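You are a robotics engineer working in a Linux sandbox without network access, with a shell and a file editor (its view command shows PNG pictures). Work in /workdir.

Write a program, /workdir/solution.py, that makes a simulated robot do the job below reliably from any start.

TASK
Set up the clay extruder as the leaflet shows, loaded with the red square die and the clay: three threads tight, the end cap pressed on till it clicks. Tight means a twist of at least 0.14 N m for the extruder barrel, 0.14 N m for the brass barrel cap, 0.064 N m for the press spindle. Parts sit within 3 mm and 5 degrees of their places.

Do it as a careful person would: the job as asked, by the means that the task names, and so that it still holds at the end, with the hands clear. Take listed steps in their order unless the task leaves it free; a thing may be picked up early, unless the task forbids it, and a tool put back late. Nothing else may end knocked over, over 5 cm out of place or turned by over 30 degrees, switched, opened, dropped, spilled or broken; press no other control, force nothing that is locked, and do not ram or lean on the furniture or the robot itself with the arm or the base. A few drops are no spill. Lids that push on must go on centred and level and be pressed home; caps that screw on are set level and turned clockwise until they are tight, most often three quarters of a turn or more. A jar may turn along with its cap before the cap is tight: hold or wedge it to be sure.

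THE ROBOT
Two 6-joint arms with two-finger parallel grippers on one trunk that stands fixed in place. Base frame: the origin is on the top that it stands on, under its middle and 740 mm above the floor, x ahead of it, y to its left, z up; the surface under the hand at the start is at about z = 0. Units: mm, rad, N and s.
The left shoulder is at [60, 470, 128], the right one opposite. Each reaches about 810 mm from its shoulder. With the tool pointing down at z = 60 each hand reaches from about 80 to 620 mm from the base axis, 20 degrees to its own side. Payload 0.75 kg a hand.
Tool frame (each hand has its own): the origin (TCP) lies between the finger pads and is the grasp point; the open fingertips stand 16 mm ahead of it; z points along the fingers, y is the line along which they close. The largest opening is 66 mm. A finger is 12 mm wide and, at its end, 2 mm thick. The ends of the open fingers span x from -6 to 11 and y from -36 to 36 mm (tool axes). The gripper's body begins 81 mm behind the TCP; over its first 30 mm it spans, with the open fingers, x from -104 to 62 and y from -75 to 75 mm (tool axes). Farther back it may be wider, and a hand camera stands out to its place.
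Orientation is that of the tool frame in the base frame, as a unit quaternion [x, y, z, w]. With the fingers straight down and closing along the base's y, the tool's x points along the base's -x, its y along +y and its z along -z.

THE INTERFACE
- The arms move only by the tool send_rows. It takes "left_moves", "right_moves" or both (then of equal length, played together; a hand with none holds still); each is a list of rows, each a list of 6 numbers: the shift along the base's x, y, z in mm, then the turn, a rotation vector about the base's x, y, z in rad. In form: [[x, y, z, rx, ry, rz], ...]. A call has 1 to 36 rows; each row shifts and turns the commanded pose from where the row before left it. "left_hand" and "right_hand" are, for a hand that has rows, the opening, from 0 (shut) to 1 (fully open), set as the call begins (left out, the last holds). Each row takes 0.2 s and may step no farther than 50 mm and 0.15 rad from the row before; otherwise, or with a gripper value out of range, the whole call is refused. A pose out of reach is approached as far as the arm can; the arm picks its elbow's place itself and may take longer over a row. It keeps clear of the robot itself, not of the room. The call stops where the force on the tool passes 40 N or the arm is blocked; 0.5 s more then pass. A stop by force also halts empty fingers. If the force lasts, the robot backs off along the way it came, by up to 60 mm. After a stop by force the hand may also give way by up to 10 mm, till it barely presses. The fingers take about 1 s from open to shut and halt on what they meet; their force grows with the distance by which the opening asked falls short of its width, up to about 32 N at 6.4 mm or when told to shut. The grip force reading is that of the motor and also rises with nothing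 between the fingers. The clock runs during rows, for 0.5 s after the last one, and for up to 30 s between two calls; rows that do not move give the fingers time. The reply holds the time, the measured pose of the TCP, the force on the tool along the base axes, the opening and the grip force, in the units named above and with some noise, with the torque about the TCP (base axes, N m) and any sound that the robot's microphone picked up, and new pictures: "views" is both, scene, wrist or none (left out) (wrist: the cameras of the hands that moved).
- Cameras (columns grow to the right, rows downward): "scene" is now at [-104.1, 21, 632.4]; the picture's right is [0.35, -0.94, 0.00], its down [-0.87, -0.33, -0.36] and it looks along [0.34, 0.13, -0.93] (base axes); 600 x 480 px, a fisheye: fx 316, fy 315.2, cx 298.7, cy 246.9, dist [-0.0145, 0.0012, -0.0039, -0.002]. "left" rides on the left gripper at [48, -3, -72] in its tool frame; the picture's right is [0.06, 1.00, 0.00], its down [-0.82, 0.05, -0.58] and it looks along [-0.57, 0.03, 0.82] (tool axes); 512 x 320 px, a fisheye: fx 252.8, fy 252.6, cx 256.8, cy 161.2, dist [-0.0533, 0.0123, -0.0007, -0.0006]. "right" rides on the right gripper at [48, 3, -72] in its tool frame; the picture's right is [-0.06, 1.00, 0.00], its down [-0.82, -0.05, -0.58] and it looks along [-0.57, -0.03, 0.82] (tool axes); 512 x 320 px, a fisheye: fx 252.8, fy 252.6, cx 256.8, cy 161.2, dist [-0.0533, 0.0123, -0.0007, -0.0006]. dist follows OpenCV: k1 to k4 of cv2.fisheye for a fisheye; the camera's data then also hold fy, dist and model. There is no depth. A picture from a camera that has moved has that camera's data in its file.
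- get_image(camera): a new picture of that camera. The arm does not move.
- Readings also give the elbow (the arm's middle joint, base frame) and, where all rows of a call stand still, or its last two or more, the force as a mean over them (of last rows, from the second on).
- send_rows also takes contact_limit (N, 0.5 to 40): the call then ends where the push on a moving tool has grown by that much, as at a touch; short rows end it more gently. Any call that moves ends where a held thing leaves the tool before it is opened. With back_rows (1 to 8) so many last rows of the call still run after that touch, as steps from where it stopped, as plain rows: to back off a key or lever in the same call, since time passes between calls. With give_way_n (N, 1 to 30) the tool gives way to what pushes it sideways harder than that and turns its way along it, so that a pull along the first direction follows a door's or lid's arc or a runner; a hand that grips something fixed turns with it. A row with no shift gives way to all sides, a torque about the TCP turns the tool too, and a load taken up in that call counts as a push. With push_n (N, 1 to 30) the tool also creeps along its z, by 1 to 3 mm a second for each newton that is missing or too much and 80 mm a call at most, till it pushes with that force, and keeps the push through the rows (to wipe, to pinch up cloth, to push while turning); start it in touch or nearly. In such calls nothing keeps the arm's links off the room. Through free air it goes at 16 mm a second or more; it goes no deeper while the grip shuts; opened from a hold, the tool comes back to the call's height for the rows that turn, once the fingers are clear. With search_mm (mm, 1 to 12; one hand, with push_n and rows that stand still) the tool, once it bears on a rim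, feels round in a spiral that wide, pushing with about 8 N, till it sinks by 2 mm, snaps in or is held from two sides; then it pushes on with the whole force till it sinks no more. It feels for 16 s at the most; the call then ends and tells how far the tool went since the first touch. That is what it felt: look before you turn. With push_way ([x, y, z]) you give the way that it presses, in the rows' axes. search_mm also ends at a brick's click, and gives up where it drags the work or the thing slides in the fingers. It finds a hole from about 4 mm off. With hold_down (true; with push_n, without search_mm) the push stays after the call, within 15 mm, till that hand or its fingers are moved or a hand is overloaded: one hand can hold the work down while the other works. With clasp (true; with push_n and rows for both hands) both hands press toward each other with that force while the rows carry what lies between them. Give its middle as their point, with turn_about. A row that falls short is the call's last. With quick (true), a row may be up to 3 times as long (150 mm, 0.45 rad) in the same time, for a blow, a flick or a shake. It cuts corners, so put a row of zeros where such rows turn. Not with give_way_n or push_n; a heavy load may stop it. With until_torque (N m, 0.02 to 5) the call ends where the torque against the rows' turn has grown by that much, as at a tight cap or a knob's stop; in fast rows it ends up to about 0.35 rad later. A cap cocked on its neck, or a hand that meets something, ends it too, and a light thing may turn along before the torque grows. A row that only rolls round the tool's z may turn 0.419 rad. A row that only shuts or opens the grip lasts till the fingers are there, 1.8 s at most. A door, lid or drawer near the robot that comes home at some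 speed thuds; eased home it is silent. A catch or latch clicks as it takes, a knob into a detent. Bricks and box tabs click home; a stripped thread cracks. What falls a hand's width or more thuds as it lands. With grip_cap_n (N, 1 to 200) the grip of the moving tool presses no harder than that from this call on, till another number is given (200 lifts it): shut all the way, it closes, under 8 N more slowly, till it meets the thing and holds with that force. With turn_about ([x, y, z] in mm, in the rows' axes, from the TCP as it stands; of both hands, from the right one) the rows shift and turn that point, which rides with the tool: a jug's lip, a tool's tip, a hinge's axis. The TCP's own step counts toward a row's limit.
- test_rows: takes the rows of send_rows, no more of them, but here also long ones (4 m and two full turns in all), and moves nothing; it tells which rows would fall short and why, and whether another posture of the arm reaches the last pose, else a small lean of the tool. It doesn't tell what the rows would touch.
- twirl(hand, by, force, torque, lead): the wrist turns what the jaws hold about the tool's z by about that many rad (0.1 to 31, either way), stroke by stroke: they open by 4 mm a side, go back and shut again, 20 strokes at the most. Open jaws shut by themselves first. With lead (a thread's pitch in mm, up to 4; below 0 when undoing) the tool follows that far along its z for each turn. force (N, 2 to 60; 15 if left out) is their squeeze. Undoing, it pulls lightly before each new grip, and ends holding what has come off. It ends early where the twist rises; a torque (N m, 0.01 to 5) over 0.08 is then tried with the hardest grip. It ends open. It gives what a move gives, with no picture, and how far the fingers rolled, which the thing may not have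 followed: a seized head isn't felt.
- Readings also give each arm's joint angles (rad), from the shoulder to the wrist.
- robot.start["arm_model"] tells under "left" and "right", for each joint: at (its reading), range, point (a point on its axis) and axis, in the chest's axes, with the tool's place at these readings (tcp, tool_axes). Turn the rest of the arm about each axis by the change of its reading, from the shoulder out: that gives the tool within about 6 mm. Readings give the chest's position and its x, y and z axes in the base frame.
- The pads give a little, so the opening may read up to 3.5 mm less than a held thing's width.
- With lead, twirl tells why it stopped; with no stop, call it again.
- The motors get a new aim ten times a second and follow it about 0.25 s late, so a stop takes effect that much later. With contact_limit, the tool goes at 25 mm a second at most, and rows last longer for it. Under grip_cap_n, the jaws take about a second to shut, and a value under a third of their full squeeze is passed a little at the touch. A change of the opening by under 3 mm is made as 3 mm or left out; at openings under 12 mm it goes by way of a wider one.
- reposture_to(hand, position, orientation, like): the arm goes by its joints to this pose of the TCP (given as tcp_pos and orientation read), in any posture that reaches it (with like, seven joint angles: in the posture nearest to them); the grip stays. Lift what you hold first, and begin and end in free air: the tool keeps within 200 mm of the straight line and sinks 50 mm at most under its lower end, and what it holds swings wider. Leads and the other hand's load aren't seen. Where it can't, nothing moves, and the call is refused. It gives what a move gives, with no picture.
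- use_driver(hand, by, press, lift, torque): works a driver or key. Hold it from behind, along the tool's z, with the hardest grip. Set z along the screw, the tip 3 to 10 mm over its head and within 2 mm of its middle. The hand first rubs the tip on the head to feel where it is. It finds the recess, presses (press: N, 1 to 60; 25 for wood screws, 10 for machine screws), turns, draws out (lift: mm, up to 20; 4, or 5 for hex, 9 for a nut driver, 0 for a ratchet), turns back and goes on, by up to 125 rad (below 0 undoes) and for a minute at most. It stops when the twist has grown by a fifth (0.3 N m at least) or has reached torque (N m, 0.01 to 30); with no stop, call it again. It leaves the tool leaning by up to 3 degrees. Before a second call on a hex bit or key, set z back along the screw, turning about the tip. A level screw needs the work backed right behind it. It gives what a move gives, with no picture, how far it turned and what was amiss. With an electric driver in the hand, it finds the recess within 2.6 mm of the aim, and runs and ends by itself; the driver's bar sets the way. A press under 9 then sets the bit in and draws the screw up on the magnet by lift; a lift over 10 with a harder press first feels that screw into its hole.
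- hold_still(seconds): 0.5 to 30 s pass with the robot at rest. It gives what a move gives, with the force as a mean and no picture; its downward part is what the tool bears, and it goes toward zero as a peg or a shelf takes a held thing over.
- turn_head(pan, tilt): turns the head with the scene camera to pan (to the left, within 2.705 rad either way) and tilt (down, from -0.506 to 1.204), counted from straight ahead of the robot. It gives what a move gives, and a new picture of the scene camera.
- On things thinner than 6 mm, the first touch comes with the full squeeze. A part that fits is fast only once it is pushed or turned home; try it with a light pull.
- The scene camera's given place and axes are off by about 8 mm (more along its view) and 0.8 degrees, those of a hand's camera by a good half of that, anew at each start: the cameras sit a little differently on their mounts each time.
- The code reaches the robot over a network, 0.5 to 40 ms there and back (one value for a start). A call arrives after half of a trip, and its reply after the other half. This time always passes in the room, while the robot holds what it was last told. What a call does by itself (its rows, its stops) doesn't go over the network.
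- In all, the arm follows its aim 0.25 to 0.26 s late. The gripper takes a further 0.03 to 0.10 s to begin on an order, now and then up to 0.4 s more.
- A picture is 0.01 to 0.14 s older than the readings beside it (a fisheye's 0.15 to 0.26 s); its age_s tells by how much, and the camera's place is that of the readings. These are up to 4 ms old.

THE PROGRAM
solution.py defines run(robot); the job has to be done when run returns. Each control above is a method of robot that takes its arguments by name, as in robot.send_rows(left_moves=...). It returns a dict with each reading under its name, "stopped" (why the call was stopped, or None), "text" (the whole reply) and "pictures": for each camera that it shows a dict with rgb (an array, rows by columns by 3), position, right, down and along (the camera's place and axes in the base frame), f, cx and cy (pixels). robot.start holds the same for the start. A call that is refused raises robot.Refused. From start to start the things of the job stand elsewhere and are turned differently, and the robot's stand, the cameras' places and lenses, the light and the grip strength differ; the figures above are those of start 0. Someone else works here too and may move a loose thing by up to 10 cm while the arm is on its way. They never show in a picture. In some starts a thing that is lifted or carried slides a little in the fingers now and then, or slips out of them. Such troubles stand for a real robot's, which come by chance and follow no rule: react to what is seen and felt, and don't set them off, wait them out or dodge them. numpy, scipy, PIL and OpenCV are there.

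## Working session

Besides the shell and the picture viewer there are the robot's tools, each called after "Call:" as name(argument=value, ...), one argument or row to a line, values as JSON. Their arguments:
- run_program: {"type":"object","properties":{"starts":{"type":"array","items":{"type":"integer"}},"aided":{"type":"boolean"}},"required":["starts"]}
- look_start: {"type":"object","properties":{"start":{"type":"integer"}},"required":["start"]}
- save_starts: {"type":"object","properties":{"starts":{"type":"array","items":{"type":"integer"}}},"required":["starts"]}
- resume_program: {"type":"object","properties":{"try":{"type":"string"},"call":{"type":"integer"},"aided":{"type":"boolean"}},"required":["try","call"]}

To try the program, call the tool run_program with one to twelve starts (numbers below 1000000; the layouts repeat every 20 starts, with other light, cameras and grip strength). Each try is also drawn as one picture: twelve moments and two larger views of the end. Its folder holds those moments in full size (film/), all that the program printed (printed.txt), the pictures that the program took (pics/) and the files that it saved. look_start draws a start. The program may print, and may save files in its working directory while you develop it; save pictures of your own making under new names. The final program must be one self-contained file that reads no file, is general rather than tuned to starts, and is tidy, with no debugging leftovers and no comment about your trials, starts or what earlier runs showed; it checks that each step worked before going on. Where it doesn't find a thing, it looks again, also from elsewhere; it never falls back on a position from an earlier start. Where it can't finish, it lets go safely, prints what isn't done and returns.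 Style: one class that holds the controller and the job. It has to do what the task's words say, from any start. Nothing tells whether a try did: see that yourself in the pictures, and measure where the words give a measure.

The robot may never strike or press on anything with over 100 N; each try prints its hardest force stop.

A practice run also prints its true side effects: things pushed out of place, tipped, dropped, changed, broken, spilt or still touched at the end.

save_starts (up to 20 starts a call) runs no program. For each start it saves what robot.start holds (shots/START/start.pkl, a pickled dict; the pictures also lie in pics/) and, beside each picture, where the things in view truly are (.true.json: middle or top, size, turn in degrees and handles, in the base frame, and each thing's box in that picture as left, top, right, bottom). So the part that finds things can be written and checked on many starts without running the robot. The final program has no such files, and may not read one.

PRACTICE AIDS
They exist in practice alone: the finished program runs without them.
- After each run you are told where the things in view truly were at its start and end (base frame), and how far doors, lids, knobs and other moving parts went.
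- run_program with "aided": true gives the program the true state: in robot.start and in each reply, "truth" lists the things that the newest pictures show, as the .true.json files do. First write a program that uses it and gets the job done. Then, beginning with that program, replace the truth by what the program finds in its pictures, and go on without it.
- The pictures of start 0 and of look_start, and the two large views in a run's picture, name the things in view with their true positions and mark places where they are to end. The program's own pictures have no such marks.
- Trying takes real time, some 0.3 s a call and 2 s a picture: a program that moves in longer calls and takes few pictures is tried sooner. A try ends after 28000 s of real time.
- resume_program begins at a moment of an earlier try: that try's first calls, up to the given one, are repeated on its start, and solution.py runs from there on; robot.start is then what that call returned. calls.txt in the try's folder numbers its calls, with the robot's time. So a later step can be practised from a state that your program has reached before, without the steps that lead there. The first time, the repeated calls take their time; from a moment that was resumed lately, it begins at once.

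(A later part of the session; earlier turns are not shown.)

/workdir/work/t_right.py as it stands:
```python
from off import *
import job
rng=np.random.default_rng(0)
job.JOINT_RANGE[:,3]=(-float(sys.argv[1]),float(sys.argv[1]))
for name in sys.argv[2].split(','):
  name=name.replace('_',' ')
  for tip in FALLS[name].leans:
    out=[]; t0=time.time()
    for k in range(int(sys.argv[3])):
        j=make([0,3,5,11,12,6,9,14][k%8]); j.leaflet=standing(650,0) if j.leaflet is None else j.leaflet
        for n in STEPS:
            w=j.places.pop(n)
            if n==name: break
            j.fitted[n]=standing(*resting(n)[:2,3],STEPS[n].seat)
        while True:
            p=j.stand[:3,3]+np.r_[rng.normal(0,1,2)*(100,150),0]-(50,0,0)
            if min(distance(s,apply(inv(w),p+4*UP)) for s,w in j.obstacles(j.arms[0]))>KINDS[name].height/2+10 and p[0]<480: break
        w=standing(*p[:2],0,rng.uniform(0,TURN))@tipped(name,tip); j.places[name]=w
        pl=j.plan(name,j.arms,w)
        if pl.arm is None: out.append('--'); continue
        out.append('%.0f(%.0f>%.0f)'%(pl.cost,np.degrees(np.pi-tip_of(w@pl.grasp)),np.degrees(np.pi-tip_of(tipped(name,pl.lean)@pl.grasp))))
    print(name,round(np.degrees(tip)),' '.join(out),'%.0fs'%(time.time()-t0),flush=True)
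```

```bash
cd /workdir/work; cat src/60_seeing.py
```

```text
    # -------- seeing

    def bare_view(self, arm):
        self.send(arm, [STILL], views='wrist')
        return make_view(self.reply['pictures'][arm.name])

    def hand_view(self, arm):
        """A picture by the hand's camera, with the fingers masked."""
        view = self.bare_view(arm)
        joints = self.posture(arm)
        keep = np.r_[np.ones(9), np.full(6, np.exp(-norm(joints - arm.seen_from) / 0.6))]
        arm.state, arm.seen_from = keep * arm.state, joints
        arm.cov = np.outer(keep, keep) * arm.cov + np.diag((1.01 - keep ** 2) * np.r_[np.zeros(9), LOCAL_ERROR] ** 2)
        view.eye, view.camera = arm, lambda state: self.tool(arm, joints, state) @ arm.mount
        view.mask |= finger_mask(view, arm.mount, self.opening(arm))
        return view

    def head_view(self, pan):
        """A picture by the head's camera, with the robot's own body masked."""
        self.reply = self.robot.turn_head(pan=pan, tilt=1.2)
        view = make_view(self.robot.get_image(camera='scene')['pictures']['scene'])
        view.eye, view.camera = self.head, lambda state: view.given @ twist(state)
        back = inv(view.camera(self.head.state))
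        for arm in self.arms:
            middles, radii = self.balls(arm, self.posture(arm), self.opening(arm))
            middles = apply(back, middles[0])
            sizes = view.focal[0] * (radii + 8) / norm(middles, axis=1)
            for pixel, size in zip(project(view, middles), sizes):
                cv2.circle(view.mask, (int(pixel[0]), int(pixel[1])), int(size), 1, -1)
            view.mask |= silhouette(view, back @ standing(*arm.shoulder[:2]), [tube(100, 0, 60)])
        view.mask |= silhouette(view, back, [tube(45, 0, 80)])
        return view

    @staticmethod
    def cover(view, things):
        """Masks things that are known."""
        for solids, where in things:
            view.mask |= silhouette(view, inv(view.camera(view.eye.state)) @ where, solids)

    def register(self, view, solids, where, doubt, reaches, others=()):
        """Fits solids at about a pose, and the camera's own state with them. The doubt is that of the pose."""
        size, back = len(view.eye.state), inv(view.camera(view.eye.state))
        level = standing(*where[:3, 3], yaw_of(where))
        tip = inv(level) @ where

        def place(state):
            return inv(view.camera(state[:size])) @ level @ twist(state[size:]) @ tip

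        cov = np.diag(np.r_[np.zeros(size), doubt] ** 2)
        cov[:size, :size] = view.eye.cov
        near = [(some, back @ at) for some, at in others if norm((at - where)[:2, 3]) < 220]
        result = fit(view, solids, place, np.r_[view.eye.state, np.zeros(6)], cov, reaches, near)
        result.pose, result.frame = level @ twist(result.state[size:]) @ tip, place(result.state)
        return result

    @staticmethod
    def learn(view, result):
        """Keeps what a good fit tells about the camera."""
        size = len(view.eye.state)
        view.eye.state, view.eye.cov = result.state[:size], result.cov[:size, :size]

    def fit_mount(self, arm):
        """Finds how the hand's camera sits, from the fingers' edges at three openings."""
        state, cov = np.zeros(6), np.diag([3, 3, 5, 0.005, 0.005, 0.005]) ** 2
        for opening in (40, 20, FULL_OPENING):
            self.set_fingers(arm, opening)
            view = self.bare_view(arm)
            result = fit(view, finger_edges(self.opening(arm)), lambda some: inv(nominal_mount(arm.side) @ twist(some)),
                         state, cov, (7, 4, 3, 2))
            if result.found > 0.6:
                state, cov = result.state, result.cov
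        arm.mount = nominal_mount(arm.side) @ twist(state)

    def sight_stand(self, view, reaches=(5, 3, 2, 2)):
        """Corrects the camera's state by the extruder as it stands. Tells whether that was seen."""
        result = self.register(view, self.stack(), self.stand, EXACT, reaches, self.things(skip=('stand',)))
        if result.found > 0.45:
            self.learn(view, result)
        return result.found > 0.45

    def viewpoints(self, arm, points, distances):
        """Postures above all loose things from which the hand's camera sees most of some points, best first."""
        target, back = np.mean(points, 0), inv(self.stand)
        options = lattice(np.arctan2(*(target - arm.shoulder)[1::-1]) + span(1.6, 0.4), (0, 0.25, 0.5, 0.75), distances)
        cameras = pose(target, pointing(options[:, 0], options[:, 1]) @ arm.mount[:3, :3] @ about(0, 0.2))
        cameras = cameras @ pose(np.outer(-options[:, 2], UP))
        joints = self.postures(arm, cameras @ inv(arm.mount))
        cost = awkwardness(joints) + options[:, 2] / 100
        cost[self.clearance(arm, joints, FULL_OPENING, self.obstacles(arm) + [(TABLE, standing(z=70))]) < 40] = np.inf
        seen = np.isfinite(cost) * [np.mean(~hidden(self.stack(), apply(back, points), eye))
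                                    for eye in apply(back, cameras[:, :3, 3])]
        cost[seen < 0.7 * seen.max()] = np.inf
        return joints[np.argsort(cost)[:np.isfinite(cost).sum()]]

    def look_round(self, arm, points, distances, count):
        """Yields pictures of some points from postures that differ as much as can be."""
        self.park(self.other(arm))
        options, used = self.viewpoints(arm, points, distances), []
        for _ in range(min(count, len(options))):
            novelty = np.min([norm(options - old, axis=1) for old in used], 0) if used else 0
            used.append(options[np.argmax(novelty - np.linspace(0, 0.5, len(options)))])
            try:
                self.travel(arm, used[-1])
            except RuntimeError:
                continue
            yield self.hand_view(arm)

    def calibrate(self, arm):
        """Learns how the hand's camera sits and, from the stand, the errors of the arm's readings."""
        self.fit_mount(arm)
        seen = 0
        for view in self.look_round(arm, apply(self.stand, [(-90, 0, 10), (60, 0, 60)]), (210, 250, 290), 8):
            seen += self.sight_stand(view, (9, 7, 5, 3, 2, 2))
            if seen == 4:
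                arm.calibrated = True
                return
        raise RuntimeError(f'the {arm.name} hand does not see the stand')

    def measure(self, view, name, doubt):
        """Corrects a thing's place by a hand's picture. Tells whether it was seen there."""
        thing, others = KINDS[name], self.things(skip=(name,))
        result = self.register(view, thing.solids, self.places[name], doubt, (4, 3, 2, 2), others)
        if result.found > 0.4 and name in ('die', 'wheel', 'spindle') and upright(result.pose):
            result = self.register(view, thing.solids, self.turned_right(view, thing, result), doubt, (3, 2, 2), others)
        if result.found > 0.5:
            self.learn(view, result)
            self.places[name] = result.pose
        return result.found > 0.5

    @staticmethod
    def turned_right(view, thing, result):
        """The fitted pose, turned so that the thing's hole or hexagon lies on the picture's edges."""
        yaws, shifts = span(np.pi / thing.folds, 0.04), lattice(span(0.4, 0.4), span(0.4, 0.4), [0])
        frames = result.frame @ pose(turn=about(2, yaws))
        scores = sum(np.array([shift_scores(view, frame, [solid], shifts, 0.8, [(thing.solids, frame)]).max()
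                               for frame in frames]) for solid in thing.solids if solid.kind != 'tube')
        return result.pose @ standing(yaw=yaws[scores.argmax()])

    # -------- finding things

    def seek(self, view, name):
        """Where a thing is on the table by its colour and its edges, or None. It may lie if it has been upset."""
        best, least = None, 0.75
        for thing in [KINDS[name]] * (name != 'spindle') + list(fallen(name)) * (name in self.upset):
            for peak in colour_peaks(view, thing, self.leaflet, 4):
                result = self.register(view, thing.solids, peak, on_table(name, peak, 4), (4, 3, 2, 2))
                colour = colour_score(view, result.frame, thing)
                score = result.found + 0.6 * colour
                score -= 0.2 * any(other == name and alike(old, result.pose) for other, old in self.refuted)
                if colour > 0.2 and score > least:
                    best, least = result.pose, score
        return best

    def note(self, view, names):
        """Notes the places of those of the things that a picture shows. Gives the names of the others."""
        self.cover(view, self.things(skip=names))
        for name in list(names):
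            where = self.seek(view, name)
            if where is not None:
                self.put(name, self.places[name] if self.still_there(name, where) else where)
                self.cover(view, [(KINDS[name].solids, where)])
                names = [other for other in names if other != name]
        return names

    def still_there(self, name, where):
        """Tells whether a thing that may lie any way round is seen about where it is known to be."""
        middle = KINDS[name].height / 2 * UP
        known = name in self.upset and name in self.places and name in FALLS
        return known and norm(apply(self.places[name], middle) - apply(where, middle)) < 12

    def put(self, name, where):
        """Notes a thing's place on the table; the spindle goes with its block till it is drawn out."""
        self.places[name] = grounded(where) if upright(where) else where
        if name == 'block' and self.spindle_in_block:
            self.places['spindle'] = raised(self.places[name], SPINDLE_IN_BLOCK)

    def forget(self, name):
        """Drops the place of a thing that was not seen there, unless it is fast on the extruder."""
        if name not in self.fastened and self.wound.get(name, 0) < 0.9 * TURN:
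            self.wound.pop(name, None)
            self.upset.add(name)
            self.refuted.append((name, self.places.pop(name)))
        if name == 'block' and self.spindle_in_block:
            del self.places['spindle']

    def find_leaflet(self, view):
        """The pose at which the leaflet's sheet best covers what is white."""
        white = view.tones[..., 0] > np.median(table_tones(view)[..., 0]) + 0.25
        paper = np.where(view.mask, 0.4, cv2.morphologyEx(white.astype(np.uint8), cv2.MORPH_CLOSE, np.ones((7, 7))))
        back = inv(view.camera(self.head.state))
        sheet = apply(LEAFLET_FACE, lattice(np.linspace(-60, 360, 29), np.linspace(-270, 270, 37), [0]))
        inside = distance([LEAFLET_SHEET], apply(inv(LEAFLET_FACE), sheet)) < 0.1
        best = np.array([600.0, 0.0, 0.0])
        for steps in ((32, 60, 0.12), (8, 12, 0.03), (2, 3, 0.01)):
            options = best + lattice(*(span(5 * step, step) for step in steps))
            points = np.array([apply(back @ standing(x, y, 0, yaw), sheet) for x, y, yaw in options])
            best = options[(read_at(paper, project(view, points)) @ (2.0 * inside - 1)).argmax()]
        return standing(best[0], best[1], 0, best[2])

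    def survey(self):
        """Finds the stand and the loose things with the head's camera. What is hidden now keeps its place."""
        names = self.loose()
        for pan in (0.0, 0.6, -0.6):
            view = self.head_view(pan)
            if self.stand is None:
                self.leaflet = self.find_leaflet(view)
                found = self.seek(view, 'stand')
                self.stand = None if found is None else grounded(found)
            if self.stand is not None:
                self.sight_stand(view, (3, 2, 2))
                names = self.note(view, names)
            if not self.missing():
                break
        if self.stand is None:
            raise RuntimeError('the stand is not seen')

    def loose(self):
        """The things that should be on the table by themselves."""
        others = ['stand', *self.fitted] + ['spindle'] * self.spindle_in_block
        return [name for name in KINDS if name not in others and not self.mounted(name)]

    def missing(self):
        return [name for name in self.loose() if name not in self.places]

    def search(self):
        """Looks for missing things with the hands' cameras, first where the extruder hides the table from the head."""
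        behind = self.stand[:3, 3] * (1 + 110 / norm(self.stand[:3, 3]))
        for target in [behind, *lattice((400, 220, 60), (150, -150, 330, -330), [0])]:
            for arm in sorted(self.arms, key=lambda some: -some.side * target[1])[:1 + (target is behind)]:
                if any(name not in self.fitted and name not in self.places for name in STEPS):
                    for view in self.look_round(arm, [target], (260, 300), 1):
                        self.sight_stand(view)
                        self.note(view, self.missing())
```

```bash
cd /workdir/work; cat src/70_handling.py
```

```text
    # -------- choosing grasps

    def pick_costs(self, arm, name, tools, opening):
        """What it costs to come down to each tool pose and to lift the part from there."""
        joints = np.array([self.postures(arm, raised(tools, share * (headroom(name) + 15))) for share in (0, 0.5, 1)])
        costs = awkwardness(joints).max(0)
        for posture in arm.shunned:
            costs += 12 * np.exp(-(norm(joints[0] - posture, axis=1) / 0.25) ** 2)
        fine = np.isfinite(costs)
        if fine.any():
            obstacles = self.obstacles(arm, (name,))
            gaps = np.min([self.clearance(arm, some[fine], opening, obstacles) for some in joints], 0)
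            costs[fine] += np.where(gaps > 1, 0.04 * np.maximum(12 - gaps, 0) ** 2, np.inf)
        return costs

    def seat_yaws(self, name):
        """The turns that a part may have on the extruder."""
        if name == 'wheel' and 'spindle' in self.fitted:
            return yaw_of(self.fitted['spindle']) + TURN / 12 + np.arange(6) * TURN / 6
        return np.linspace(0, TURN, {'tray': 2, 'die': 4}.get(name, 72), endpoint=False)

    def nearest_yaw(self, name, yaw):
        return yaw + min(wrap(self.seat_yaws(name) - yaw), key=abs)

    def seat_costs(self, arm, name, grasp, yaws):
        """What it costs to fit a part that is held so, for each turn of the part."""
        joints = np.array([self.postures(arm, self.stand @ where(name, yaws) @ grasp) for where in (resting, entering)])
        costs = awkwardness(joints).max(0)
        fine = np.isfinite(costs)
        if fine.any():
            obstacles = self.obstacles(arm, (name,) if name == 'tray' else (name, 'stand'))
            gaps = np.min([self.clearance(arm, some[fine], STEPS[name].width + 10, obstacles) for some in joints], 0)
            costs[fine] += np.where(gaps > 2, 0.02 * np.maximum(12 - gaps, 0) ** 2, np.inf)
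        return costs

    def fitting_costs(self, arm, name, tilt, azimuths):
        """What it costs to fit a part that is gripped from each azimuth; a thread needs room to turn."""
        costs = self.seat_costs(arm, name, grasp_of(STEPS[name], 0, tilt), np.linspace(0, TURN, 72, endpoint=False))
        turned = np.round((azimuths[:, None] + self.seat_yaws(name)) / TURN * 72).astype(int) % 72
        return costs[turned].min(1) + (25 / max(np.isfinite(costs).sum() - 8, 0.01) if STEPS[name].pitch else 0)

    def spots(self, arm, name, lean):
        """Poses (spots by turns) at which a part can be set aside, clear of everything, and what each spot costs."""
        turns = pose(turn=about(2, np.linspace(0, TURN, 24, endpoint=False))) @ tipped(name, lean)
        if name == 'spindle':
            return raised(self.places['block'] @ turns, SPINDLE_IN_BLOCK)[None], np.zeros(1)
        points = lattice(np.arange(120, 460, 20), span(400, 20), [0])
        extruder = [tube(85, 0, 250)] + TRAY_LANE * ('tray' not in self.fitted)
        others = self.obstacles(arm, (name,)) + [(extruder, self.stand)]
        room = np.min([distance(solids, apply(inv(where), points + 4 * UP)) for solids, where in others], 0)
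        crowding = 0.002 * np.maximum(55 + breadth(name) - room, 0) ** 2 + 100 * (room < 12 + breadth(name))
        order, chosen = crowding + abs(points[:, 1]) / 150, []
        for _ in range(16):
            chosen.append(order.argmin())
            order[norm(points - points[chosen[-1]], axis=1) < 45] = np.inf
        return pose(points[chosen])[:, None] @ turns, crowding[chosen]

    def aside_costs(self, arm, name, spots, grasp, width):
        """What it costs to set a part that is held so at each of the poses that spots gives."""
        places, crowding = spots
        costs = self.pick_costs(arm, name, places.reshape(-1, 4, 4) @ grasp, min(width + 14, FULL_OPENING))
        return costs.reshape(len(places), -1) + crowding[:, None]

    def standing_grasps(self, arm, name, to_fit):
        """Yields grasps of a standing part, a tilt at a time, with their costs and, if asked, those of fitting it."""
        azimuths = np.linspace(0, TURN, STEPS[name].ways or 24, endpoint=False)
        for tilt in TILTS:
            later = self.fitting_costs(arm, name, tilt, azimuths) if to_fit else 0
            yield grasp_of(STEPS[name], azimuths, tilt), tilt_cost(tilt) + later

    def righting_grasps(self, arm, name, where, lean):
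        """Yields grasps of a fallen part from either end, a tilt at a time, with the costs of turning it back too."""
        fall, spots = FALLS[name], self.spots(arm, name, lean)
        for tilt in RIGHTING_TILTS:
            tools = pose(apply(where, fall.height * UP), pointing(yaw_of(where) + np.array([0, np.pi]), tilt))
            grasps = inv(where) @ tools @ pose(-PINCH - 2.5 * UP)
            later = [self.aside_costs(arm, name, spots, grasp, fall.width).min()
                     + (np.pi - tip_of(tipped(name, lean) @ grasp)) ** 2 for grasp in grasps]
            yield grasps, tilt ** 2 + np.array(later)

    def plan(self, name, arms, where, to_fit=True):
        """The best way to pick a part. If it has fallen, the plan tells at what lean it is to be let go again."""
        best = Record(cost=100.0, arm=None, lean=None, width=STEPS[name].width, over=headroom(name))
        if not upright(where):
            leans = FALLS[name].leans
            best.lean = leans[min(leans, key=lambda tip: abs(tip - tip_of(where)))]
            best.width, best.over = FALLS[name].width, 45
        for arm in arms:
            for grasps, common in (self.standing_grasps(arm, name, to_fit) if upright(where) else
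                                   self.righting_grasps(arm, name, where, best.lean)):
                common = common + 0.05 * abs(self.postures(arm, where @ grasps) - self.posture(arm))[:, 5]
                for spare, extra in ((18, 0), (9, 0.6)):
                    opening = min(best.width + spare, FULL_OPENING)
                    costs = self.pick_costs(arm, name, where @ grasps, opening) + common + extra
                    if costs.min() < best.cost:
                        best.cost, best.arm, best.grasp, best.opening = costs.min(), arm, grasps[costs.argmin()], opening
        return best

    def choose(self, name, arms, to_fit):
        """The best plan that the robot's own body allows."""
        for _ in range(20):
            plan = self.plan(name, arms, self.places[name], to_fit)
            if plan.arm is None:
                break
            arm, tool = plan.arm, self.places[name] @ plan.grasp
            above, plan.posture = self.postures(arm, np.array([raised(tool, plan.over + 15), raised(tool, -2)]))
            self.park(self.other(arm))
            if not self.falls_short(arm, [*self.leg(arm, self.posture(arm), above, 80), plan.posture]):
                return plan
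            arm.shunned.append(plan.posture)
        raise RuntimeError(f'the {name} cannot be gripped where it stands')

    # -------- picking and carrying

    def hover(self, arm, tool, highest, lowest):
        """Goes over a tool pose, as high between two heights as the arm reaches."""
        stops = self.postures(arm, np.array([raised(tool, height) for height in np.linspace(highest, lowest, 6)]))
        gaps = self.clearance(arm, stops, self.opening(arm), self.obstacles(arm), self.load(arm))
        fine = within_range(stops) & (gaps > min(gaps[-1], 10) - 1)
        self.travel(arm, stops[fine.argmax() if fine.any() else -1])

    def examine(self, arm, name, doubt):
        """Measures by the hand's camera where a part is, and which way up if it has been upset."""
        view, mounted = self.hand_view(arm), self.mounted(name)
        subject = 'block' if name == 'spindle' and self.spindle_in_block else name
        self.sight_stand(view)
        if subject in self.upset and not mounted and doubt > 5:
            self.cover(view, self.things(skip=(name, subject)))
            where = self.seek(view, subject)
            self.put(subject, self.places[subject] if where is None else where)
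        doubt = on_extruder(name) if mounted else on_table(subject, self.places[subject], doubt)
        if not self.measure(view, subject, doubt):
            self.forget(subject)
            raise RuntimeError(f'the {name} is not where it was')
        if not mounted:
            self.put(subject, self.places[subject])
        if subject != name and not self.measure(view, name, IN_BLOCK):
            self.spindle_in_block = False
            self.forget(name)
            raise RuntimeError('the spindle is not in its block')

    def close_on(self, arm, name, width):
        self.set_fingers(arm, 0, grip_cap_n=STEPS[name].force)
        if not -5 < self.opening(arm) - width < 3:
            raise RuntimeError(f'the fingers did not close on the {name}')

    def take(self, name, to_fit):
        """Grips a part, choosing the grasp anew as the part is measured ever better. Gives the arm."""
        plan = self.choose(name, self.arms, to_fit)
        arm = plan.arm
        try:
            for height, doubt in ((55, 8), (0, 3)):
                self.set_fingers(arm, FULL_OPENING if height else plan.opening)
                self.hover(arm, self.places[name] @ plan.grasp, plan.over + height, plan.over)
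                self.examine(arm, name, doubt)
                plan = self.choose(name, [arm], to_fit)
            tool = self.places[name] @ plan.grasp
            self.set_fingers(arm, plan.opening)
            if norm(row_between(tool, self.tool(arm))[3:]) > 0.15:
                self.hover(arm, tool, plan.over, plan.over)
            self.settle(arm, raised(tool, plan.over), tolerance=1.2)
            self.glide(arm, self.line(arm, raised(tool, 1.5), 6))
            self.settle(arm, tool, tolerance=1.2 if plan.lean is None else 2)
            self.close_on(arm, name, plan.width)
        except RuntimeError:
            arm.shunned.append(plan.posture)
            raise
        uncentred = untwist(inv(self.tool(arm)) @ tool) * (1, 0, 1, 0, 1, 1)
        arm.held, arm.grip, arm.lean = name, twist(uncentred) @ inv(plan.grasp), plan.lean
        del self.places[name]
        self.upset -= {name} if plan.lean is None else set()
        self.spindle_in_block &= name != 'spindle'
        return arm

    def pick(self, name, to_fit):
        arm = self.take(name, to_fit)
        self.rise(arm, 45 if name == 'spindle' else 25, 6)
        return arm

    def check_grip(self, arm):
        """Measures how the part lies in the fingers. Gives the picture, with the part masked.

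        A part can slide the way it falls and pivot between the pads. Its apparent size tells little, so the fit
        may also shift it along the line of sight, and that shift is dropped.
        """
        view, thing = self.hand_view(arm), KINDS[arm.held]
        fall, sight, middle = -self.tool(arm)[2, :3], PINCH - arm.mount[:3, 3], pose(PINCH)
        blockers = [(self.stack(), inv(view.camera(arm.state)) @ self.stand)]

        def held(state):
            return pose(state[6] * fall) @ middle @ twist(state) @ inv(middle) @ arm.grip

        def place(state):
            return inv(arm.mount) @ pose(state[7] * sight) @ held(state)

        def guess(doubt, reaches):
            return fit(view, thing.solids, place, np.zeros(8), np.diag(doubt) ** 2, reaches, blockers)

        same = guess([0.2, 0.5, 0.2, 0.006, 0.006, 0.015, 0.2, 0.015], (3, 2, 2))
        slid = guess([0.3, 0.6, 0.3, 0.02, 0.13, 0.04, 4, 0.015], (6, 4, 3, 2, 2))
        result = slid if slid.merit > same.merit + 0.04 else same
        if result.found < 0.5:
            knocked = guess([3, 1, 3, 0.03, 0.25, 0.06, 4, 0.015], (6, 4, 3, 2, 2))
            result = knocked if knocked.merit > result.merit + 0.1 else result
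        if result.found < 0.35:
            raise RuntimeError(f'the {arm.held} is not seen in the fingers')
        arm.grip = held(result.state)
        view.mask |= grown(silhouette(view, place(result.state), thing.solids), 3)
        return view

    def carry(self, arm, goal):
        """Carries the held part to a pose in the stand's axes, correcting by the hand's camera on the way down."""
        goal = self.stand @ goal
        self.hover(arm, goal @ inv(arm.grip), 30, 0)
        self.sight_stand(self.check_grip(arm))
        self.glide(arm, self.line(arm, raised(goal, 1.5) @ inv(arm.grip), 6))
        for _ in range(2):
            self.sight_stand(self.check_grip(arm))
            self.settle(arm, goal @ inv(arm.grip), arm.grip[:3, 3], 1.5)

    def bring(self, arm):
        """Carries the held part to where its fitting begins. Gives its turn there, or None if the hand can't fit it."""
        name = arm.held
        self.check_grip(arm)
        yaws = self.seat_yaws(name)
        costs = self.seat_costs(arm, name, inv(arm.grip), yaws)
        if STEPS[name].pitch:
            strokes = self.strokes(arm, name, resting(name) @ inv(arm.grip), yaws)
            costs += 2 * abs(strokes - 0.75 * strokes.max())
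        if not np.isfinite(costs.min()):
            return None
        self.carry(arm, entering(name, yaws[costs.argmin()]))
        return yaws[costs.argmin()]

    def let_go(self, arm, where):
        """Opens the fingers on a part that has been set at a pose in the stand's axes, and lifts the hand off it."""
        name = arm.held
        self.relax(arm)
        self.set_fingers(arm, max(self.opening(arm), STEPS[name].width) + 14)
        arm.held, self.places[name] = None, self.stand @ where
        self.rise(arm, headroom(name) + 15)

    def free_spot(self, arm):
        """Where to set the held part aside: well clear of everything and handy for a hand that can fit it."""
        name, best, least = arm.held, None, 100
        spots = self.spots(arm, name, arm.lean or 0)
        for places, costs in zip(spots[0], self.aside_costs(arm, name, spots, inv(arm.grip), self.opening(arm))):
            if costs.min() < least:
                place = places[costs.argmin()]
                cost = costs.min() + min(self.plan(name, self.arms, grounded(place)).cost, 20)
                best, least = (place, cost) if cost < least else (best, least)
        if best is None:
            raise RuntimeError(f'there is no free place for the {name}')
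        return best

    def set_aside(self, arm):
        """Sets the held part on a free spot of the table, or the spindle back into its block."""
        name, goal = arm.held, inv(self.stand) @ self.free_spot(arm)
        rims = [BLOCK.high] * (name == 'spindle')
        self.carry(arm, raised(goal, rims[0] - goal[2, 3] + 10 if rims else 10))
        if rims:
            if not self.measure(self.check_grip(arm), 'block', on_table('block', self.places['block'], 4)):
                raise RuntimeError('the block is not where it was')
            goal[:2, 3] = (inv(self.stand) @ self.places['block'])[:2, 3]
        if not self.lower(arm, goal, rims) and self.held_at(arm)[2, 3] > goal[2, 3] + 12:
            raise RuntimeError(f'the {name} does not go down')
        self.spindle_in_block |= name == 'spindle'
        self.let_go(arm, goal if rims else grounded(goal))
```

```bash
cd /workdir/work; cat src/80_fitting.py src/90_job.py
```

```text
    # -------- fitting

    def held_at(self, arm):
        """The held part's pose in the stand's axes."""
        return inv(self.stand) @ self.tool(arm) @ arm.grip

    def holding_at(self, arm, places, yaws):
        """The postures that give the held part these places and turns in the stand's axes."""
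        return self.postures(arm, self.stand @ pose(places, about(2, yaws)) @ inv(arm.grip))

    def descend(self, arm, goal, first, last, rub=False):
        """Tells the soft arm to take the held part from one height to another over a pose in the stand's axes.

        What stops the part is pressed gently by that, and with rub the hand then goes round in a small circle.
        """
        places = np.outer(np.r_[first, np.linspace(first, last, 2 + int(abs(first - last) / 1.5))], UP)
        if rub:
            places = np.vstack([places, np.c_[ngon(10, 2.5), np.full(10, last)], last * UP])
        self.follow(arm, self.postures(arm, self.stand @ pose(places - goal[2, 3] * UP) @ goal @ inv(arm.grip)))
        return self.held_at(arm)[2, 3]

    def pass_rim(self, arm, goal, rim, turns):
        """Feels for the way past an edge, a little aside or turned if need be. Gives the pose that fits, or None."""
        for trial, offset in enumerate(PECKS):
            tried = pose(offset) @ goal @ standing(yaw=turns[trial // 2 % len(turns)])
            if self.descend(arm, tried, rim + 2.5, rim - 4, trial > 0) < max(rim - 2, goal[2, 3] + 1.3):
                return tried
        return None

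    def lower(self, arm, goal, rims):
        """Sets the held part down at a pose in the stand's axes, past the edges at these heights.

        Tells whether it got there. A thread may stay on its edge, since it drops in as it is turned.
        """
        rest = goal[2, 3]
        if rims:
            over = self.stand @ raised(goal, rims[0] + 2.5 - rest) @ inv(arm.grip)
            self.glide(arm, self.line(arm, over, 2))
            self.settle(arm, over, arm.grip[:3, 3])
        for rim in [rim for rim in rims if rim > rest + 1.5]:
            passed = self.pass_rim(arm, goal, rim, (0,) if rim == rims[0] else (0, 0.3, -0.3, 0))
            if passed is None and rim > rest + 4:
                return False
            goal = goal if passed is None else pose(goal[:3, 3], passed[:3, :3])
        for rub in (False, True):
            if self.descend(arm, goal, self.held_at(arm)[2, 3], rest - 4, rub) < rest + 3:
                break
        if rims and rims[0] < rest + 10:
            self.check_grip(arm)
        return self.is_down(arm, goal)

    def is_down(self, arm, goal):
        """Tells whether the held part is at a pose in the stand's axes, so that it may be let go."""
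        at, play = self.held_at(arm), 2 if arm.held == 'spindle' else 8
        return norm((at - goal)[:2, 3]) < play and at[2, 3] < goal[2, 3] + 3.3 and at[:3, 2] @ goal[:3, 2] > np.cos(0.15)

    def slide(self, arm, yaw):
        """Slides the held tray into the stand's tunnel as far as the back wall. Tells whether it got there."""
        start, seat = self.held_at(arm)[0, 3], resting('tray')[:3, 3]
        if start < seat[0] - 30:
            front = (inv(self.held_at(arm)) @ pose(self.held_at(arm)[:3, 3] + (65, 0, 0)))[:3, 3]
            mouth = self.stand @ standing(seat[0] - 64, 0, seat[2] + 4, yaw) @ inv(arm.grip)
            self.glide(arm, self.line(arm, mouth, 4))
            self.settle(arm, mouth, apply(arm.grip, front))
            start = self.held_at(arm)[0, 3]
        for end in (max(start, seat[0] - 46), seat[0] + 2.5):
            places = np.linspace((start, 0, seat[2] + 4), (end, 0, seat[2] + 3), 2 + int((end - start) / 3))
            self.follow(arm, self.holding_at(arm, places, yaw))
            start = self.held_at(arm)[0, 3]
            if start < end - 7:
                return False
        self.follow(arm, self.holding_at(arm, np.linspace(places[-1], seat + (2, 0, -3), 4), yaw))
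        return True

    def strokes(self, arm, name, tool, yaws):
        """How far clockwise a hand can follow a part from each turn; tool is its pose at the turn 0."""
        turns = np.linspace(TURN, 0, 72, endpoint=False)
        joints = self.postures(arm, self.stand @ pose(turn=about(2, turns)) @ tool)
        fine = within_range(joints, 0.1)
        fine[fine] = self.clearance(arm, joints[fine], STEPS[name].width + 14, self.obstacles(arm, ('stand',))) > 10
        firsts = np.round(-np.asarray(yaws) / TURN * 72).astype(int)
        return np.maximum(np.cumprod(fine[(firsts[:, None] + np.arange(72)) % 72], 1).sum(1) - 1, 0) * TURN / 72

    def regrip(self, arm, height):
        """Opens the fingers, swings back round the part and grips it anew. Gives its turn and the next stroke."""
        name, step = arm.held, STEPS[arm.held]
        self.relax(arm)
        self.set_fingers(arm, step.width + 14)
        yaws, holds = self.seat_yaws(name), [grasp_of(step, 0, tilt) for tilt in TILTS]
        strokes = np.array([self.strokes(arm, name, raised(hold, height), yaws) for hold in holds])
        best = np.argmax(strokes.max(1) - 0.7 * tilt_cost(np.array(TILTS)))
        yaw, stroke, arm.grip = yaws[strokes[best].argmax()], strokes[best].max(), inv(holds[best])
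        back = self.holding_at(arm, height * UP, yaw - np.linspace(stroke, 0, 2 + int(stroke / 0.17)))
        back = back[abs(back - self.posture(arm)).sum(1).argmin():]
        self.glide(arm, np.vstack([self.line(arm, self.tool(arm, back[0]), 6), back]))
        self.settle(arm, self.tool(arm, back[-1]), tolerance=1.2)
        self.close_on(arm, name, step.width)
        return yaw, stroke

    def screw(self, arm, yaw):
        """Turns the held part clockwise, stroke by stroke, until it is tight.

        Where the thread's end is due or a twist has been felt, it goes in small steps, till the twist has
        grown well beyond what is needed.
        """
        name, step, small = arm.held, STEPS[arm.held], 0.08
        length = (step.rest - step.seat) / step.pitch * TURN
        stroke = self.strokes(arm, name, resting(name) @ inv(arm.grip), [yaw])[0]
        turned, wary_till, felt = self.wound.get(name, 0.0), 0.0, [FREE_TWIST] * 3

        def height(angle):
            return step.rest - step.pitch * np.minimum(angle, length) / TURN

        while turned < length + 1.5 * TURN:
            self.wound[name] = min(turned, length - 1.2)
            if stroke < small / 2:
                yaw, stroke = self.regrip(arm, height(turned))
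            wary = turned < wary_till or turned > length - 1.2
            reach = min(stroke, small if wary else min(length - turned - 1.1, 1.5))
            turns = np.linspace(0, reach, 2 + int(reach / 0.085))[1:]
            path = self.holding_at(arm, np.outer(height(turned + turns) - 4 * (turned < 1), UP), yaw - turns)
            if self.follow(arm, path, **({} if wary else {'until_torque': 0.2})):
                turned += max(wrap(yaw - yaw_of(self.held_at(arm))), small)
                stroke, wary_till = 0.0, turned + 0.6
                continue
            yaw, stroke, turned = yaw - reach, stroke - reach, turned + reach
            felt.append(self.reply[arm.name + '_wrist_torque'][2])
            excess = np.array(felt[-5:]) - np.percentile(felt, 40) - step.twist_needed
            self.trace(arm, name, turned, felt, excess)
            if wary and (excess[-1] > 0.17 or (excess > 0.06).sum() >= 3):
                return
        raise RuntimeError(f'the {name} does not get tight')

    def press(self, arm):
        """Presses the held end cap down, harder and harder, till its click is heard."""
        posture = self.posture(arm)
        for force in (10, 14, 18, 23, 28):
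            self.follow(arm, [posture], ease=4, push=force)
            if arm.held in self.fastened:
                return
        raise RuntimeError('the end cap does not click')

    def inspect(self, arm, name):
        """Looks at how a part sits on the extruder, from elsewhere too if need be, and notes it as fitted if it is."""
        points = outline(KINDS[name].solids, UP, 6)[0]
        points = apply(self.places[name], points[points[:, 2] > KINDS[name].height - 2.5])
        looks = (self.look_round(some, points, (130, 170, 220, 280), 3) for some in (arm, self.other(arm)))
        for view in chain.from_iterable(looks):
            self.sight_stand(view)
            if self.measure(view, name, on_extruder(name)):
                break
        else:
            self.forget(name)
            raise RuntimeError(f'the {name} is not seen on the extruder')
        seen = inv(self.stand) @ self.places[name]
        yaw = self.nearest_yaw(name, yaw_of(seen))
        seat = standing(*resting(name)[:2, 3], STEPS[name].seat, yaw)
        off = untwist(inv(seat) @ seen)
        self.trace2(arm, name, off)
        askew = name in ('tray', 'die') and (abs(off) > (1.8, 1.8, 3.2, 0.06, 0.06, 0.05)).any()
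        if not askew and (name in self.fastened or name not in FASTENED):
            self.fitted[name] = seen if name == 'tray' else seat @ standing(yaw=off[5])
            del self.places[name]

    def install(self, arm, yaw):
        """Fits the held part, which is at its entry or already on the extruder, lets go and looks at it."""
        name, step = arm.held, STEPS[arm.held]
        if name not in self.wound:
            if not (self.slide(arm, yaw) if name == 'tray' else self.lower(arm, resting(name, yaw), step.rims)):
                raise RuntimeError(f'the {name} does not go in')
        if step.pitch:
            self.screw(arm, yaw)
            self.fastened.add(name)
        if name == 'end cap':
            self.press(arm)
        self.let_go(arm, standing(*resting(name)[:2, 3], step.seat, yaw_of(self.held_at(arm))))
        self.inspect(arm, name)

    # -------- the job

    def free_hand(self, arm, keep):
        """After a setback: leaves a part that is in, opens an empty hand, and sets a held part aside unless it is kept."""
        name = arm.held
        self.relax(arm)
        if name is not None:
            at, seat = self.held_at(arm), resting(name)
            if name in self.wound or (self.is_down(arm, seat) and not STEPS[name].pitch):
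                return self.let_go(arm, standing(*seat[:2, 3], at[2, 3], yaw_of(at)))
            if self.opening(arm) > STEPS[name].width - 6:
                self.withdraw(arm)
                return None if keep else self.set_aside(arm)
            self.upset.add(name)
            self.spindle_in_block |= name == 'spindle'
        arm.held = None
        self.set_fingers(arm, self.opening(arm) + 10)

    def withdraw(self, arm):
        """Takes a held part back out of the extruder."""
        at, entry = self.held_at(arm), entering(arm.held)
        if norm(at[:2, 3]) < 100 and at[2, 3] < entry[2, 3] + 5 * (arm.held == 'tray'):
            self.glide(arm, self.line(arm, self.stand @ pose((entry - at)[:3, 3]) @ at @ inv(arm.grip), 4))

    def take_stock(self, keep):
        """Frees the hands and finds out how everything stands."""
        for arm in self.arms:
            self.free_hand(arm, keep)
        if any(arm.held for arm in self.arms):
            return
        for arm in self.arms:
            self.park(arm)
        self.survey()
        for arm in self.arms:
            if not arm.calibrated:
                self.calibrate(arm)
        self.search()
        for name in [name for name in STEPS if self.mounted(name)]:
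            self.inspect(self.nearest_arm(), name)

    def nearest_arm(self):
        return min(self.arms, key=lambda arm: norm(arm.shoulder - self.stand[:3, 3]))

    def in_the_way(self, name):
        """A part that has to be set aside first: one in the tray's lane, or this one if no hand can fit it from there."""
        if name == 'tray':
            for other in STEPS:
                if other in self.places and other not in ('tray', 'spindle'):
                    if distance(TRAY_LANE, apply(inv(self.stand), self.places[other][:3, 3] + UP)) < breadth(other):
                        return other
        limit = 100 if name == 'spindle' or name in self.moved else 5
        awkward = upright(self.places[name]) and self.plan(name, self.arms, self.places[name]).cost >= limit
        return name if awkward else None

    def deliver(self, arm):
        """Fits the held part, or sets it aside if the hand cannot fit it as it holds it."""
        yaw = self.bring(arm) if arm.lean is None else None
        if yaw is None:
            self.set_aside(arm)
        else:
            self.install(arm, yaw)

    def advance(self, name):
        """Does what comes next for a part."""
        arm = next((arm for arm in self.arms if arm.held == name), None)
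        if arm is not None:
            self.deliver(arm)
        elif name not in self.places:
            self.places[name] = self.stand @ resting(name, self.seat_yaws(name)[0])
            self.inspect(self.nearest_arm(), name)
        elif self.mounted(name):
            arm = self.take(name, False)
            self.install(arm, self.nearest_yaw(name, yaw_of(self.held_at(arm))))
        else:
            other = self.in_the_way(name)
            arm = self.pick(other or name, not other)
            if other:
                self.set_aside(arm)
                self.moved.add(other)
            else:
                self.deliver(arm)

    def fit_part(self, name):
        """Tells whether the part got fitted. After each setback stock is taken anew."""
        for attempt in range(14):
            try:
                if not self.informed:
                    self.take_stock(keep=attempt % 3 != 2 and name in [arm.held for arm in self.arms])
                    self.informed = True
                if name not in self.fitted:
                    self.advance(name)
            except (RuntimeError, self.robot.Refused) as setback:
                self.setback(setback)
                self.informed = False
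            if name in self.fitted:
                return True
        return False

    def persist(self, action):
        for _ in range(3):
            try:
                return action()
            except (RuntimeError, self.robot.Refused) as setback:
                self.setback(setback)

    def setback(self, setback):
        print(f'Setback: {setback}.')

    def run(self):
        done = all(self.fit_part(name) for name in STEPS)
        for arm in self.arms:
            self.persist(lambda: self.free_hand(arm, keep=False))
            self.persist(lambda: self.park(arm))
        print('The extruder is set up.' if done else
              'Not done: ' + ', '.join(name for name in STEPS if name not in self.fitted) + '.')


def run(robot):
    ExtruderJob(robot).run()
```

```bash
cd /workdir/work; cat dev.py off.py t_survey.py; cat sb sm show.sh m4.py
```

```text
import sys,os,pickle,time,traceback,json
sys.path.insert(0,'/workdir/work')
import numpy as np, cv2
import job
from job import *
np.set_printoptions(precision=1,suppress=True,linewidth=220)
TN={'tray':'catch tray','block':'spindle block','cap':'brass barrel cap','wheel':'hand wheel','barrel':'extruder barrel','clay':'terracotta clay roll','die':'square die','spindle':'press spindle'}
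LOG=open('log.txt','a')
def log(*a):
    print(f'[{P.n}]',*a,file=LOG,flush=True)
class P:
    n=0
class Proxy:
    def __init__(s,r): s.r=r; s.start=r.start; s.Refused=r.Refused; s.truth={}; s.pic=None
    def __getattr__(s,k):
        f=getattr(s.r,k)
        def g(**kw):
            rep=f(**kw); P.n+=1
            for t in rep.get('truth') or []: s.truth[t['name']]=t
            for c in (rep.get('pictures') or {}).values(): s.pic=c
            if rep.get('stopped'): log('STOP',k,rep['stopped'])
            for line in rep['text'].split('\n'):
                if 'sound' in line.lower() or 'hear' in line.lower(): log('SOUND',line,rep.get('heard'))
            return rep
        return g
def overlay(view,items,name,scale=2):
    im=cv2.resize((255*(view.rgb[:,:,::-1]/255.)**.75).astype(np.uint8),None,fx=scale,fy=scale,interpolation=cv2.INTER_CUBIC)
    for frame,solids in items:
        try: px=edges_of(view,frame,solids,1.2)[1]
        except Exception: continue
        for u,v in (px+.5)*scale:
            if 0<=u<im.shape[1] and 0<=v<im.shape[0]: im[int(v),int(u)]=(255,0,255)
    cv2.imwrite(name,im,[cv2.IMWRITE_JPEG_QUALITY,92,cv2.IMWRITE_JPEG_SAMPLING_FACTOR,cv2.IMWRITE_JPEG_SAMPLING_FACTOR_444])
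_mv=job.make_view
def mv(p):
    v=_mv(p); v.rgb=p['rgb']; v.n=P.n; v.k=0; return v
job.make_view=mv
_fit=job.fit
SAVE=[True]; DUMP=[True]
def fit2(view,solids,place,mean,cov,reaches,blockers=()):
    r=_fit(view,solids,place,mean,cov,reaches,blockers)
    if view.rgb.shape[1]==512:
        view.k+=1; who=sys._getframe(1).f_code.co_name
        if who=='register': who=sys._getframe(2).f_code.co_name
        d=untwist(inv(place(mean))@place(r.state))
        log(f' fit {view.n}_{view.k} {who} found {r.found:.2f} merit {r.merit:.2f} moved',d[:3],np.degrees(d[3:]))
        if DUMP[0]:
            nm=[k for k,t in KINDS.items() if t.solids is solids]; nm=nm[0] if nm else who
            cam=view.camera(view.eye.state) if hasattr(view,'eye') else None
            pickle.dump(dict(name=nm,who=who,rgb=view.rgb,mask=np.packbits(view.mask),focal=view.focal,middle=view.middle,bend=view.bend,frame=place(r.state),prior=place(mean),found=r.found,cam=cam,blockers=blockers,solids=solids),open(f'f{view.n:04d}_{view.k}.pkl','wb'))
        if SAVE[0]: overlay(view,[(place(r.state),solids)],f'o{view.n:04d}_{view.k}.jpg')
    return r
job.fit=fit2
class Dev(ExtruderJob):
    def tr(s,name):
        t=s.robot.truth.get(TN.get(name,name)); return t and (t['centre'],t['yaw'],t['tilt'],t['foot_top_z'])
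    def ft(s,arm):
        r=s.reply; n=arm.name
        return f"F{np.array(r.get(n+'_mean force',r[n+'_ft_force']))} T{np.round(r[n+'_wrist_torque'],2).tolist()} open {r[n+'_opening']} grip {r[n+'_finger_force']}"
    def follow(s,arm,path,*a,**k):
        q0=s.posture(arm); out=super().follow(arm,path,*a,**k)
        if len(path):
            q=s.posture(arm); e=s.tool(arm)[:3,3]-s.tool(arm,path[-1])[:3,3]
            f=sys._getframe(1); f=f.f_back if f.f_code.co_name=='glide' else f
            log('  go',arm.name[0],f.f_code.co_name,len(path),'at',s.tool(arm)[:3,3],'err',e,'dq',(1000*(q-path[-1])).round().astype(int))
        return out
    def mark(s,label):
        d={k:v for k,v in s.__dict__.items() if k not in('robot','reply')}
        pickle.dump((P.n,d),open(f'ck_{label}.pkl','wb')); log('CHECKPOINT',label)
    def restore(s,folder,label):
        P.n,d=pickle.load(open(f'/workdir/runs/{folder}/ck_{label}.pkl','rb')); s.__dict__.update(d)
    def foot(s,arm): return s.held_at(arm)[:3,3]
    def trace(s,arm,name,turned,felt,excess):
        log('  tw',name,round(turned/TURN,3),felt[-1],round(excess[-1],2),s.foot(arm),s.opening(arm))
    def trace2(s,arm,name,off):
        log('INSPECT',name,off[:3],np.degrees(off[3:]),'truth',s.tr(name),'stand',s.stand[:2,3])
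    def setback(s,e):
        log('SETBACK',e,'<',' '.join(f.name for f in traceback.extract_tb(e.__traceback__)[1:]))
    def advance(s,name):
        s.mark(f'{P.n}'); log('ADVANCE',name,'t',s.reply['t']); super().advance(name)
    def take(s,name,to_fit):
        arm=super().take(name,to_fit); T=s.tool(arm)
        log('TOOK',name,arm.name,'fit' if to_fit else 'aside','at',(T@arm.grip)[:3,3],'tilt %.2f'%np.arccos(-T[2,2]),s.ft(arm),s.tr(name)); return arm
    def check_grip(s,arm):
        g=arm.grip; v=super().check_grip(arm); d=untwist(inv(g)@arm.grip)
        if norm(d[:3])>1.5 or norm(d[3:])>.04: log('SLID',arm.held,d[:3],np.degrees(d[3:]),s.tr(arm.held))
        t=s.tr(arm.held); W=s.tool(arm)@arm.grip
        if t: log(' GRIP',arm.held,'est-true',apply(W,(0,0,KINDS[arm.held].height/2))-t[0],'lean %.1f true %s'%(np.degrees(np.arccos(W[2,2])),t[2]),'at',s.foot(arm))
        return v
    def lower(s,arm,goal,rims):
        n=P.n; ok=super().lower(arm,goal,rims); at=s.held_at(arm)
        log('LOWER',arm.held,ok,P.n-n,s.foot(arm),'lean %.0f'%np.degrees(np.arccos(at[2,2])),s.ft(arm),s.tr(arm.held)); return ok
    def screw(s,arm,yaw):
        super().screw(arm,yaw); log('TIGHT',arm.held,s.ft(arm))
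    def survey(s):
        super().survey(); log('SURVEY missing',s.missing())
    def txt(s): return ' | '.join(l for l in s.reply['text'].split('\n') if not any(l.startswith(k) for k in ('left_','right_','t:','chest','head','truth')))[:500]
def guard(f):
    try: f()
    except Exception:
        log(traceback.format_exc()); print('EXC',traceback.format_exc()[-400:])
import sys,pickle,json,time
from job import *
np.set_printoptions(precision=1,suppress=True,linewidth=220)
TN={'tray':'catch tray','block':'spindle block','cap':'brass barrel cap','wheel':'hand wheel','barrel':'extruder barrel','clay':'terracotta clay roll','die':'square die','spindle':'press spindle'}
TR=json.load(open('/workdir/work/truth.json'))
def make(s):
    st=pickle.load(open(f'/workdir/shots/{s}/start.pkl','rb'))
    j=ExtruderJob(Record(start=st)); T=TR[str(s)]
    c=T['round die']['centre']; j.stand=standing(c[0]+100,c[1]-200)
    for n in KINDS:
        t=T.get(TN.get(n,n))
        if t: j.places[n]=standing(t['centre'][0],t['centre'][1],6*(n=='spindle'),np.radians(t['yaw']+90*(n=='tray')))
    t=T.get('leaflet')
    if t: j.leaflet=standing(t['centre'][0],t['centre'][1],0,np.radians(t['yaw']+90))
    for a in j.arms:
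        j.reply=dict(j.reply); P=pose((300,400*a.side,240),pointing(-.3*a.side,0))
        j.reply[a.name+'_tcp_pos']=P[:3,3]; j.reply[a.name+'_orientation']=Rotation.from_matrix(P[:3,:3]).as_quat()
    return j
def at(folder,label):
    j=make(int(folder.split('start')[1])%20); j.__dict__.update(pickle.load(open(f'/workdir/runs/{folder}/ck_{label}.pkl','rb'))[1]); return j
from off import *
import glob,job
class R:
    def __init__(s,st,views): s.start=st; s.views=views
    def turn_head(s,pan,tilt): s.k=[0,.6,-.6].index(pan)%len(s.views); s.n=getattr(s,'n',0)+1; return s.views[s.k][0]
    def get_image(s,**k): return s.views[s.k][1]
class J(ExtruderJob):
    def seek(s,view,name):
        thing=KINDS[name]; t=s.T.get(TN.get(name,name))
        if t and s.stand is not None and DET:
            c=s.T['round die']['centre']; M=standing(c[0]+100,c[1]-200)@inv(s.stand)
            for peak in colour_peaks(view,thing,s.leaflet,4):
                r=s.register(view,thing.solids,peak,on_table(name,4),(4,3,2,2)); col=colour_score(view,r.frame,thing)
                print('D',s.s,name,int(norm((M@r.pose)[:2,3]-t['centre'][:2])<14),round(r.found,2),round(col,2),round(r.seen),(M@r.pose)[:2,3])
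        return super().seek(view,name)
DET=len(sys.argv)>2
def test(f):
    s=int(f.split('start')[1].split('/')[0]); T=TR[str(s%20)]; d=pickle.load(open(f,'rb'))
    if 'scene.pkl' in f:
        st=pickle.load(open(f'/workdir/shots/{s}/start.pkl','rb')); st={**st,**{k:v for k,v in d.items() if k.startswith(('left_','right_'))}}; r=R(st,[(st,d)])
    else: r=R(*d)
    j=J(r); j.T=T; j.s=s; t0=time.time(); j.survey()
    c=T['round die']['centre']; M=standing(c[0]+100,c[1]-200)@inv(j.stand)
    e={n:norm((M@w)[:2,3]-T[TN.get(n,n)]['centre'][:2]) for n,w in j.places.items()}
    print(s,f'{time.time()-t0:.0f}s pans',r.n,'missing',j.missing(),'bad',{n:(M@j.places[n])[:2,3] for n,x in e.items() if x>12},'max %.0f'%max(x for x in e.values() if x<=12),'leaf',(M@j.leaflet)[:2,3]-T['leaflet']['centre'][:2] if 'leaflet' in T else '',flush=True)
F=sorted(glob.glob('/workdir/runs/005*/scene.pkl')+glob.glob('/workdir/runs/025*/heads.pkl'))
if __name__=='__main__':
    for f in F[int(sys.argv[1])::2]: test(f)
#!/bin/bash
# sb run : setbacks per start
for d in /workdir/runs/$1_start*; do echo == ${d##*start}; grep -E "SETBACK|Trace" $d/log.txt | sed -E 's/; the commanded pose[^<]*/ /; s/advance advance/adv/; s/take take/take/; s/ +/ /g; s/SETBACK //; s/the (left|right) arm was stopped: stopped in row [0-9]+ //' | cut -c1-140 | awk '{k=$0; sub(/^\[[0-9]+\] /,"",k); if(k!=p) print; else n++; p=k} END{if(n) print "(+"n" repeats)"}' | head -${N:-6}; done
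#!/bin/bash
# sm run start... : short summary of logs
r=$1; shift
for s in "$@"; do echo == $s; grep -E "${P:-SETBACK|INSPECT|TOOK|SLID|LOWER|TIGHT|STOP|SOUND|Trace|NOTE}" /workdir/runs/${r}_start$s/log.txt | sed -E 's/ F\[[^]]*\] T\[[^]]*\]//; s/ stand \[.*//; s/; the commanded pose.*//; s/advance advance/adv/; s/ +/ /g' | cut -c1-${W:-170}; done
show () 
{ 
    awk -v a=$2 -v b=$3 '{n=substr($1,2)+0} n>=a&&n<=b' ../runs/$1/log.txt | grep -vE "${4:-^$}" | sed -E 's/ dq \[.*//; s/ +/ /g' | cut -c1-190
}
import sys,cv2,numpy as np
# m4.py cols x0,y0,x1,y1 path...
cols=int(sys.argv[1]); x0,y0,x1,y1=map(int,sys.argv[2].split(','))
import glob
ims=[]
for p in sys.argv[3:]:
    f=glob.glob('/workdir/runs/'+p.replace('/','*/o',1)+'.jpg') if not p.startswith('/') else [p]
    im=cv2.imread(f[0])[y0:y1,x0:x1].copy(); cv2.putText(im,p[-22:],(4,14),0,.45,(0,255,255),1); ims.append(im)
while len(ims)%cols: ims.append(0*ims[0])
cv2.imwrite('a.png',np.vstack([np.hstack(ims[i:i+cols]) for i in range(0,len(ims),cols)]))
```

```bash
cd /workdir/work; export OMP_NUM_THREADS=1 OPENBLAS_NUM_THREADS=1; (python t_survey.py 0 > s0.txt 2>&1 &) ; python t_survey.py 1 > s1.txt 2>&1; sleep 5; cat s0.txt s1.txt | cut -c1-110; (python t_right.py 1.3 die,end_cap 10 > s0.txt 2>&1 &); python t_right.py 1.3 piston,cap 10 > s1.txt 2>&1; sleep 10; cat s0.txt s1.txt
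```

```text
0 9s pans 1 missing [] bad {} max 4 leaf [ 9.3 -1.4]
19 8s pans 1 missing [] bad {} max 7 leaf [-0.4 -6.4]
6 9s pans 1 missing [] bad {} max 8 leaf [-2.3 -3. ]
21 8s pans 1 missing [] bad {} max 3 leaf [-2.7 -2.4]
23 8s pans 1 missing [] bad {} max 3 leaf [ 0.9 -3.4]
27 9s pans 1 missing [] bad {} max 10 leaf [11.3  2.1]
30 8s pans 1 missing [] bad {} max 6 leaf [2.1 3. ]
32 9s pans 3 missing [] bad {} max 5 leaf [ 6.1 -3.6]
35 7s pans 1 missing [] bad {} max 6 leaf [9.4 7.7]
13 9s pans 1 missing [] bad {'clay': array([412.6, 468.8])} max 6 leaf [-5.8 -5.2]
4 8s pans 1 missing [] bad {} max 8 leaf [ 11.4 -22.7]
8 8s pans 1 missing [] bad {} max 4 leaf [-0.  -1.2]
22 8s pans 1 missing [] bad {} max 5 leaf 
25 8s pans 1 missing [] bad {} max 4 leaf [ 9.  -1.5]
29 9s pans 1 missing [] bad {} max 4 leaf [4.2 3.1]
31 9s pans 3 missing ['triangle die'] bad {} max 3 leaf [1.6 1.2]
34 8s pans 1 missing [] bad {} max 4 leaf [10.4  3.9]
37 7s pans 1 missing [] bad {} max 3 leaf [-3.6 -1. ]
die 90 1(17>33) 4(11>39) 0(17>33) 2(0>50) 6(17>33) -- -- 3(22>28) 1(22>28) 2(0>50) 24s
end cap 90 2(11>46) 2(32>25) 1(17>40) 1(32>25) 1(32>25) 1(17>40) 1(17>40) -- -- 1(32>25) 23s
end cap 180 1(32>33) 1(22>43) 2(22>43) 6(43>22) 1(32>33) 1(32>33) 1(32>33) 2(22>43) 1(32>33) 1(32>33) 18s
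piston 120 1(32>42) 1(32>42) -- -- -- 1(32>42) -- 2(32>42) 1(32>42) -- 17s
cap 121 3(11>62) 1(32>41) 1(32>41) -- 1(32>41) 1(32>41) 2(32>41) -- 1(32>41) 1(32>41) 18s
cap 180 1(17>38) 1(32>23) 1(17>38) 1(22>33) 1(17>38) 1(17>38) 1(17>38) 1(17>38) 1(17>38) 1(17>38) 24s
```

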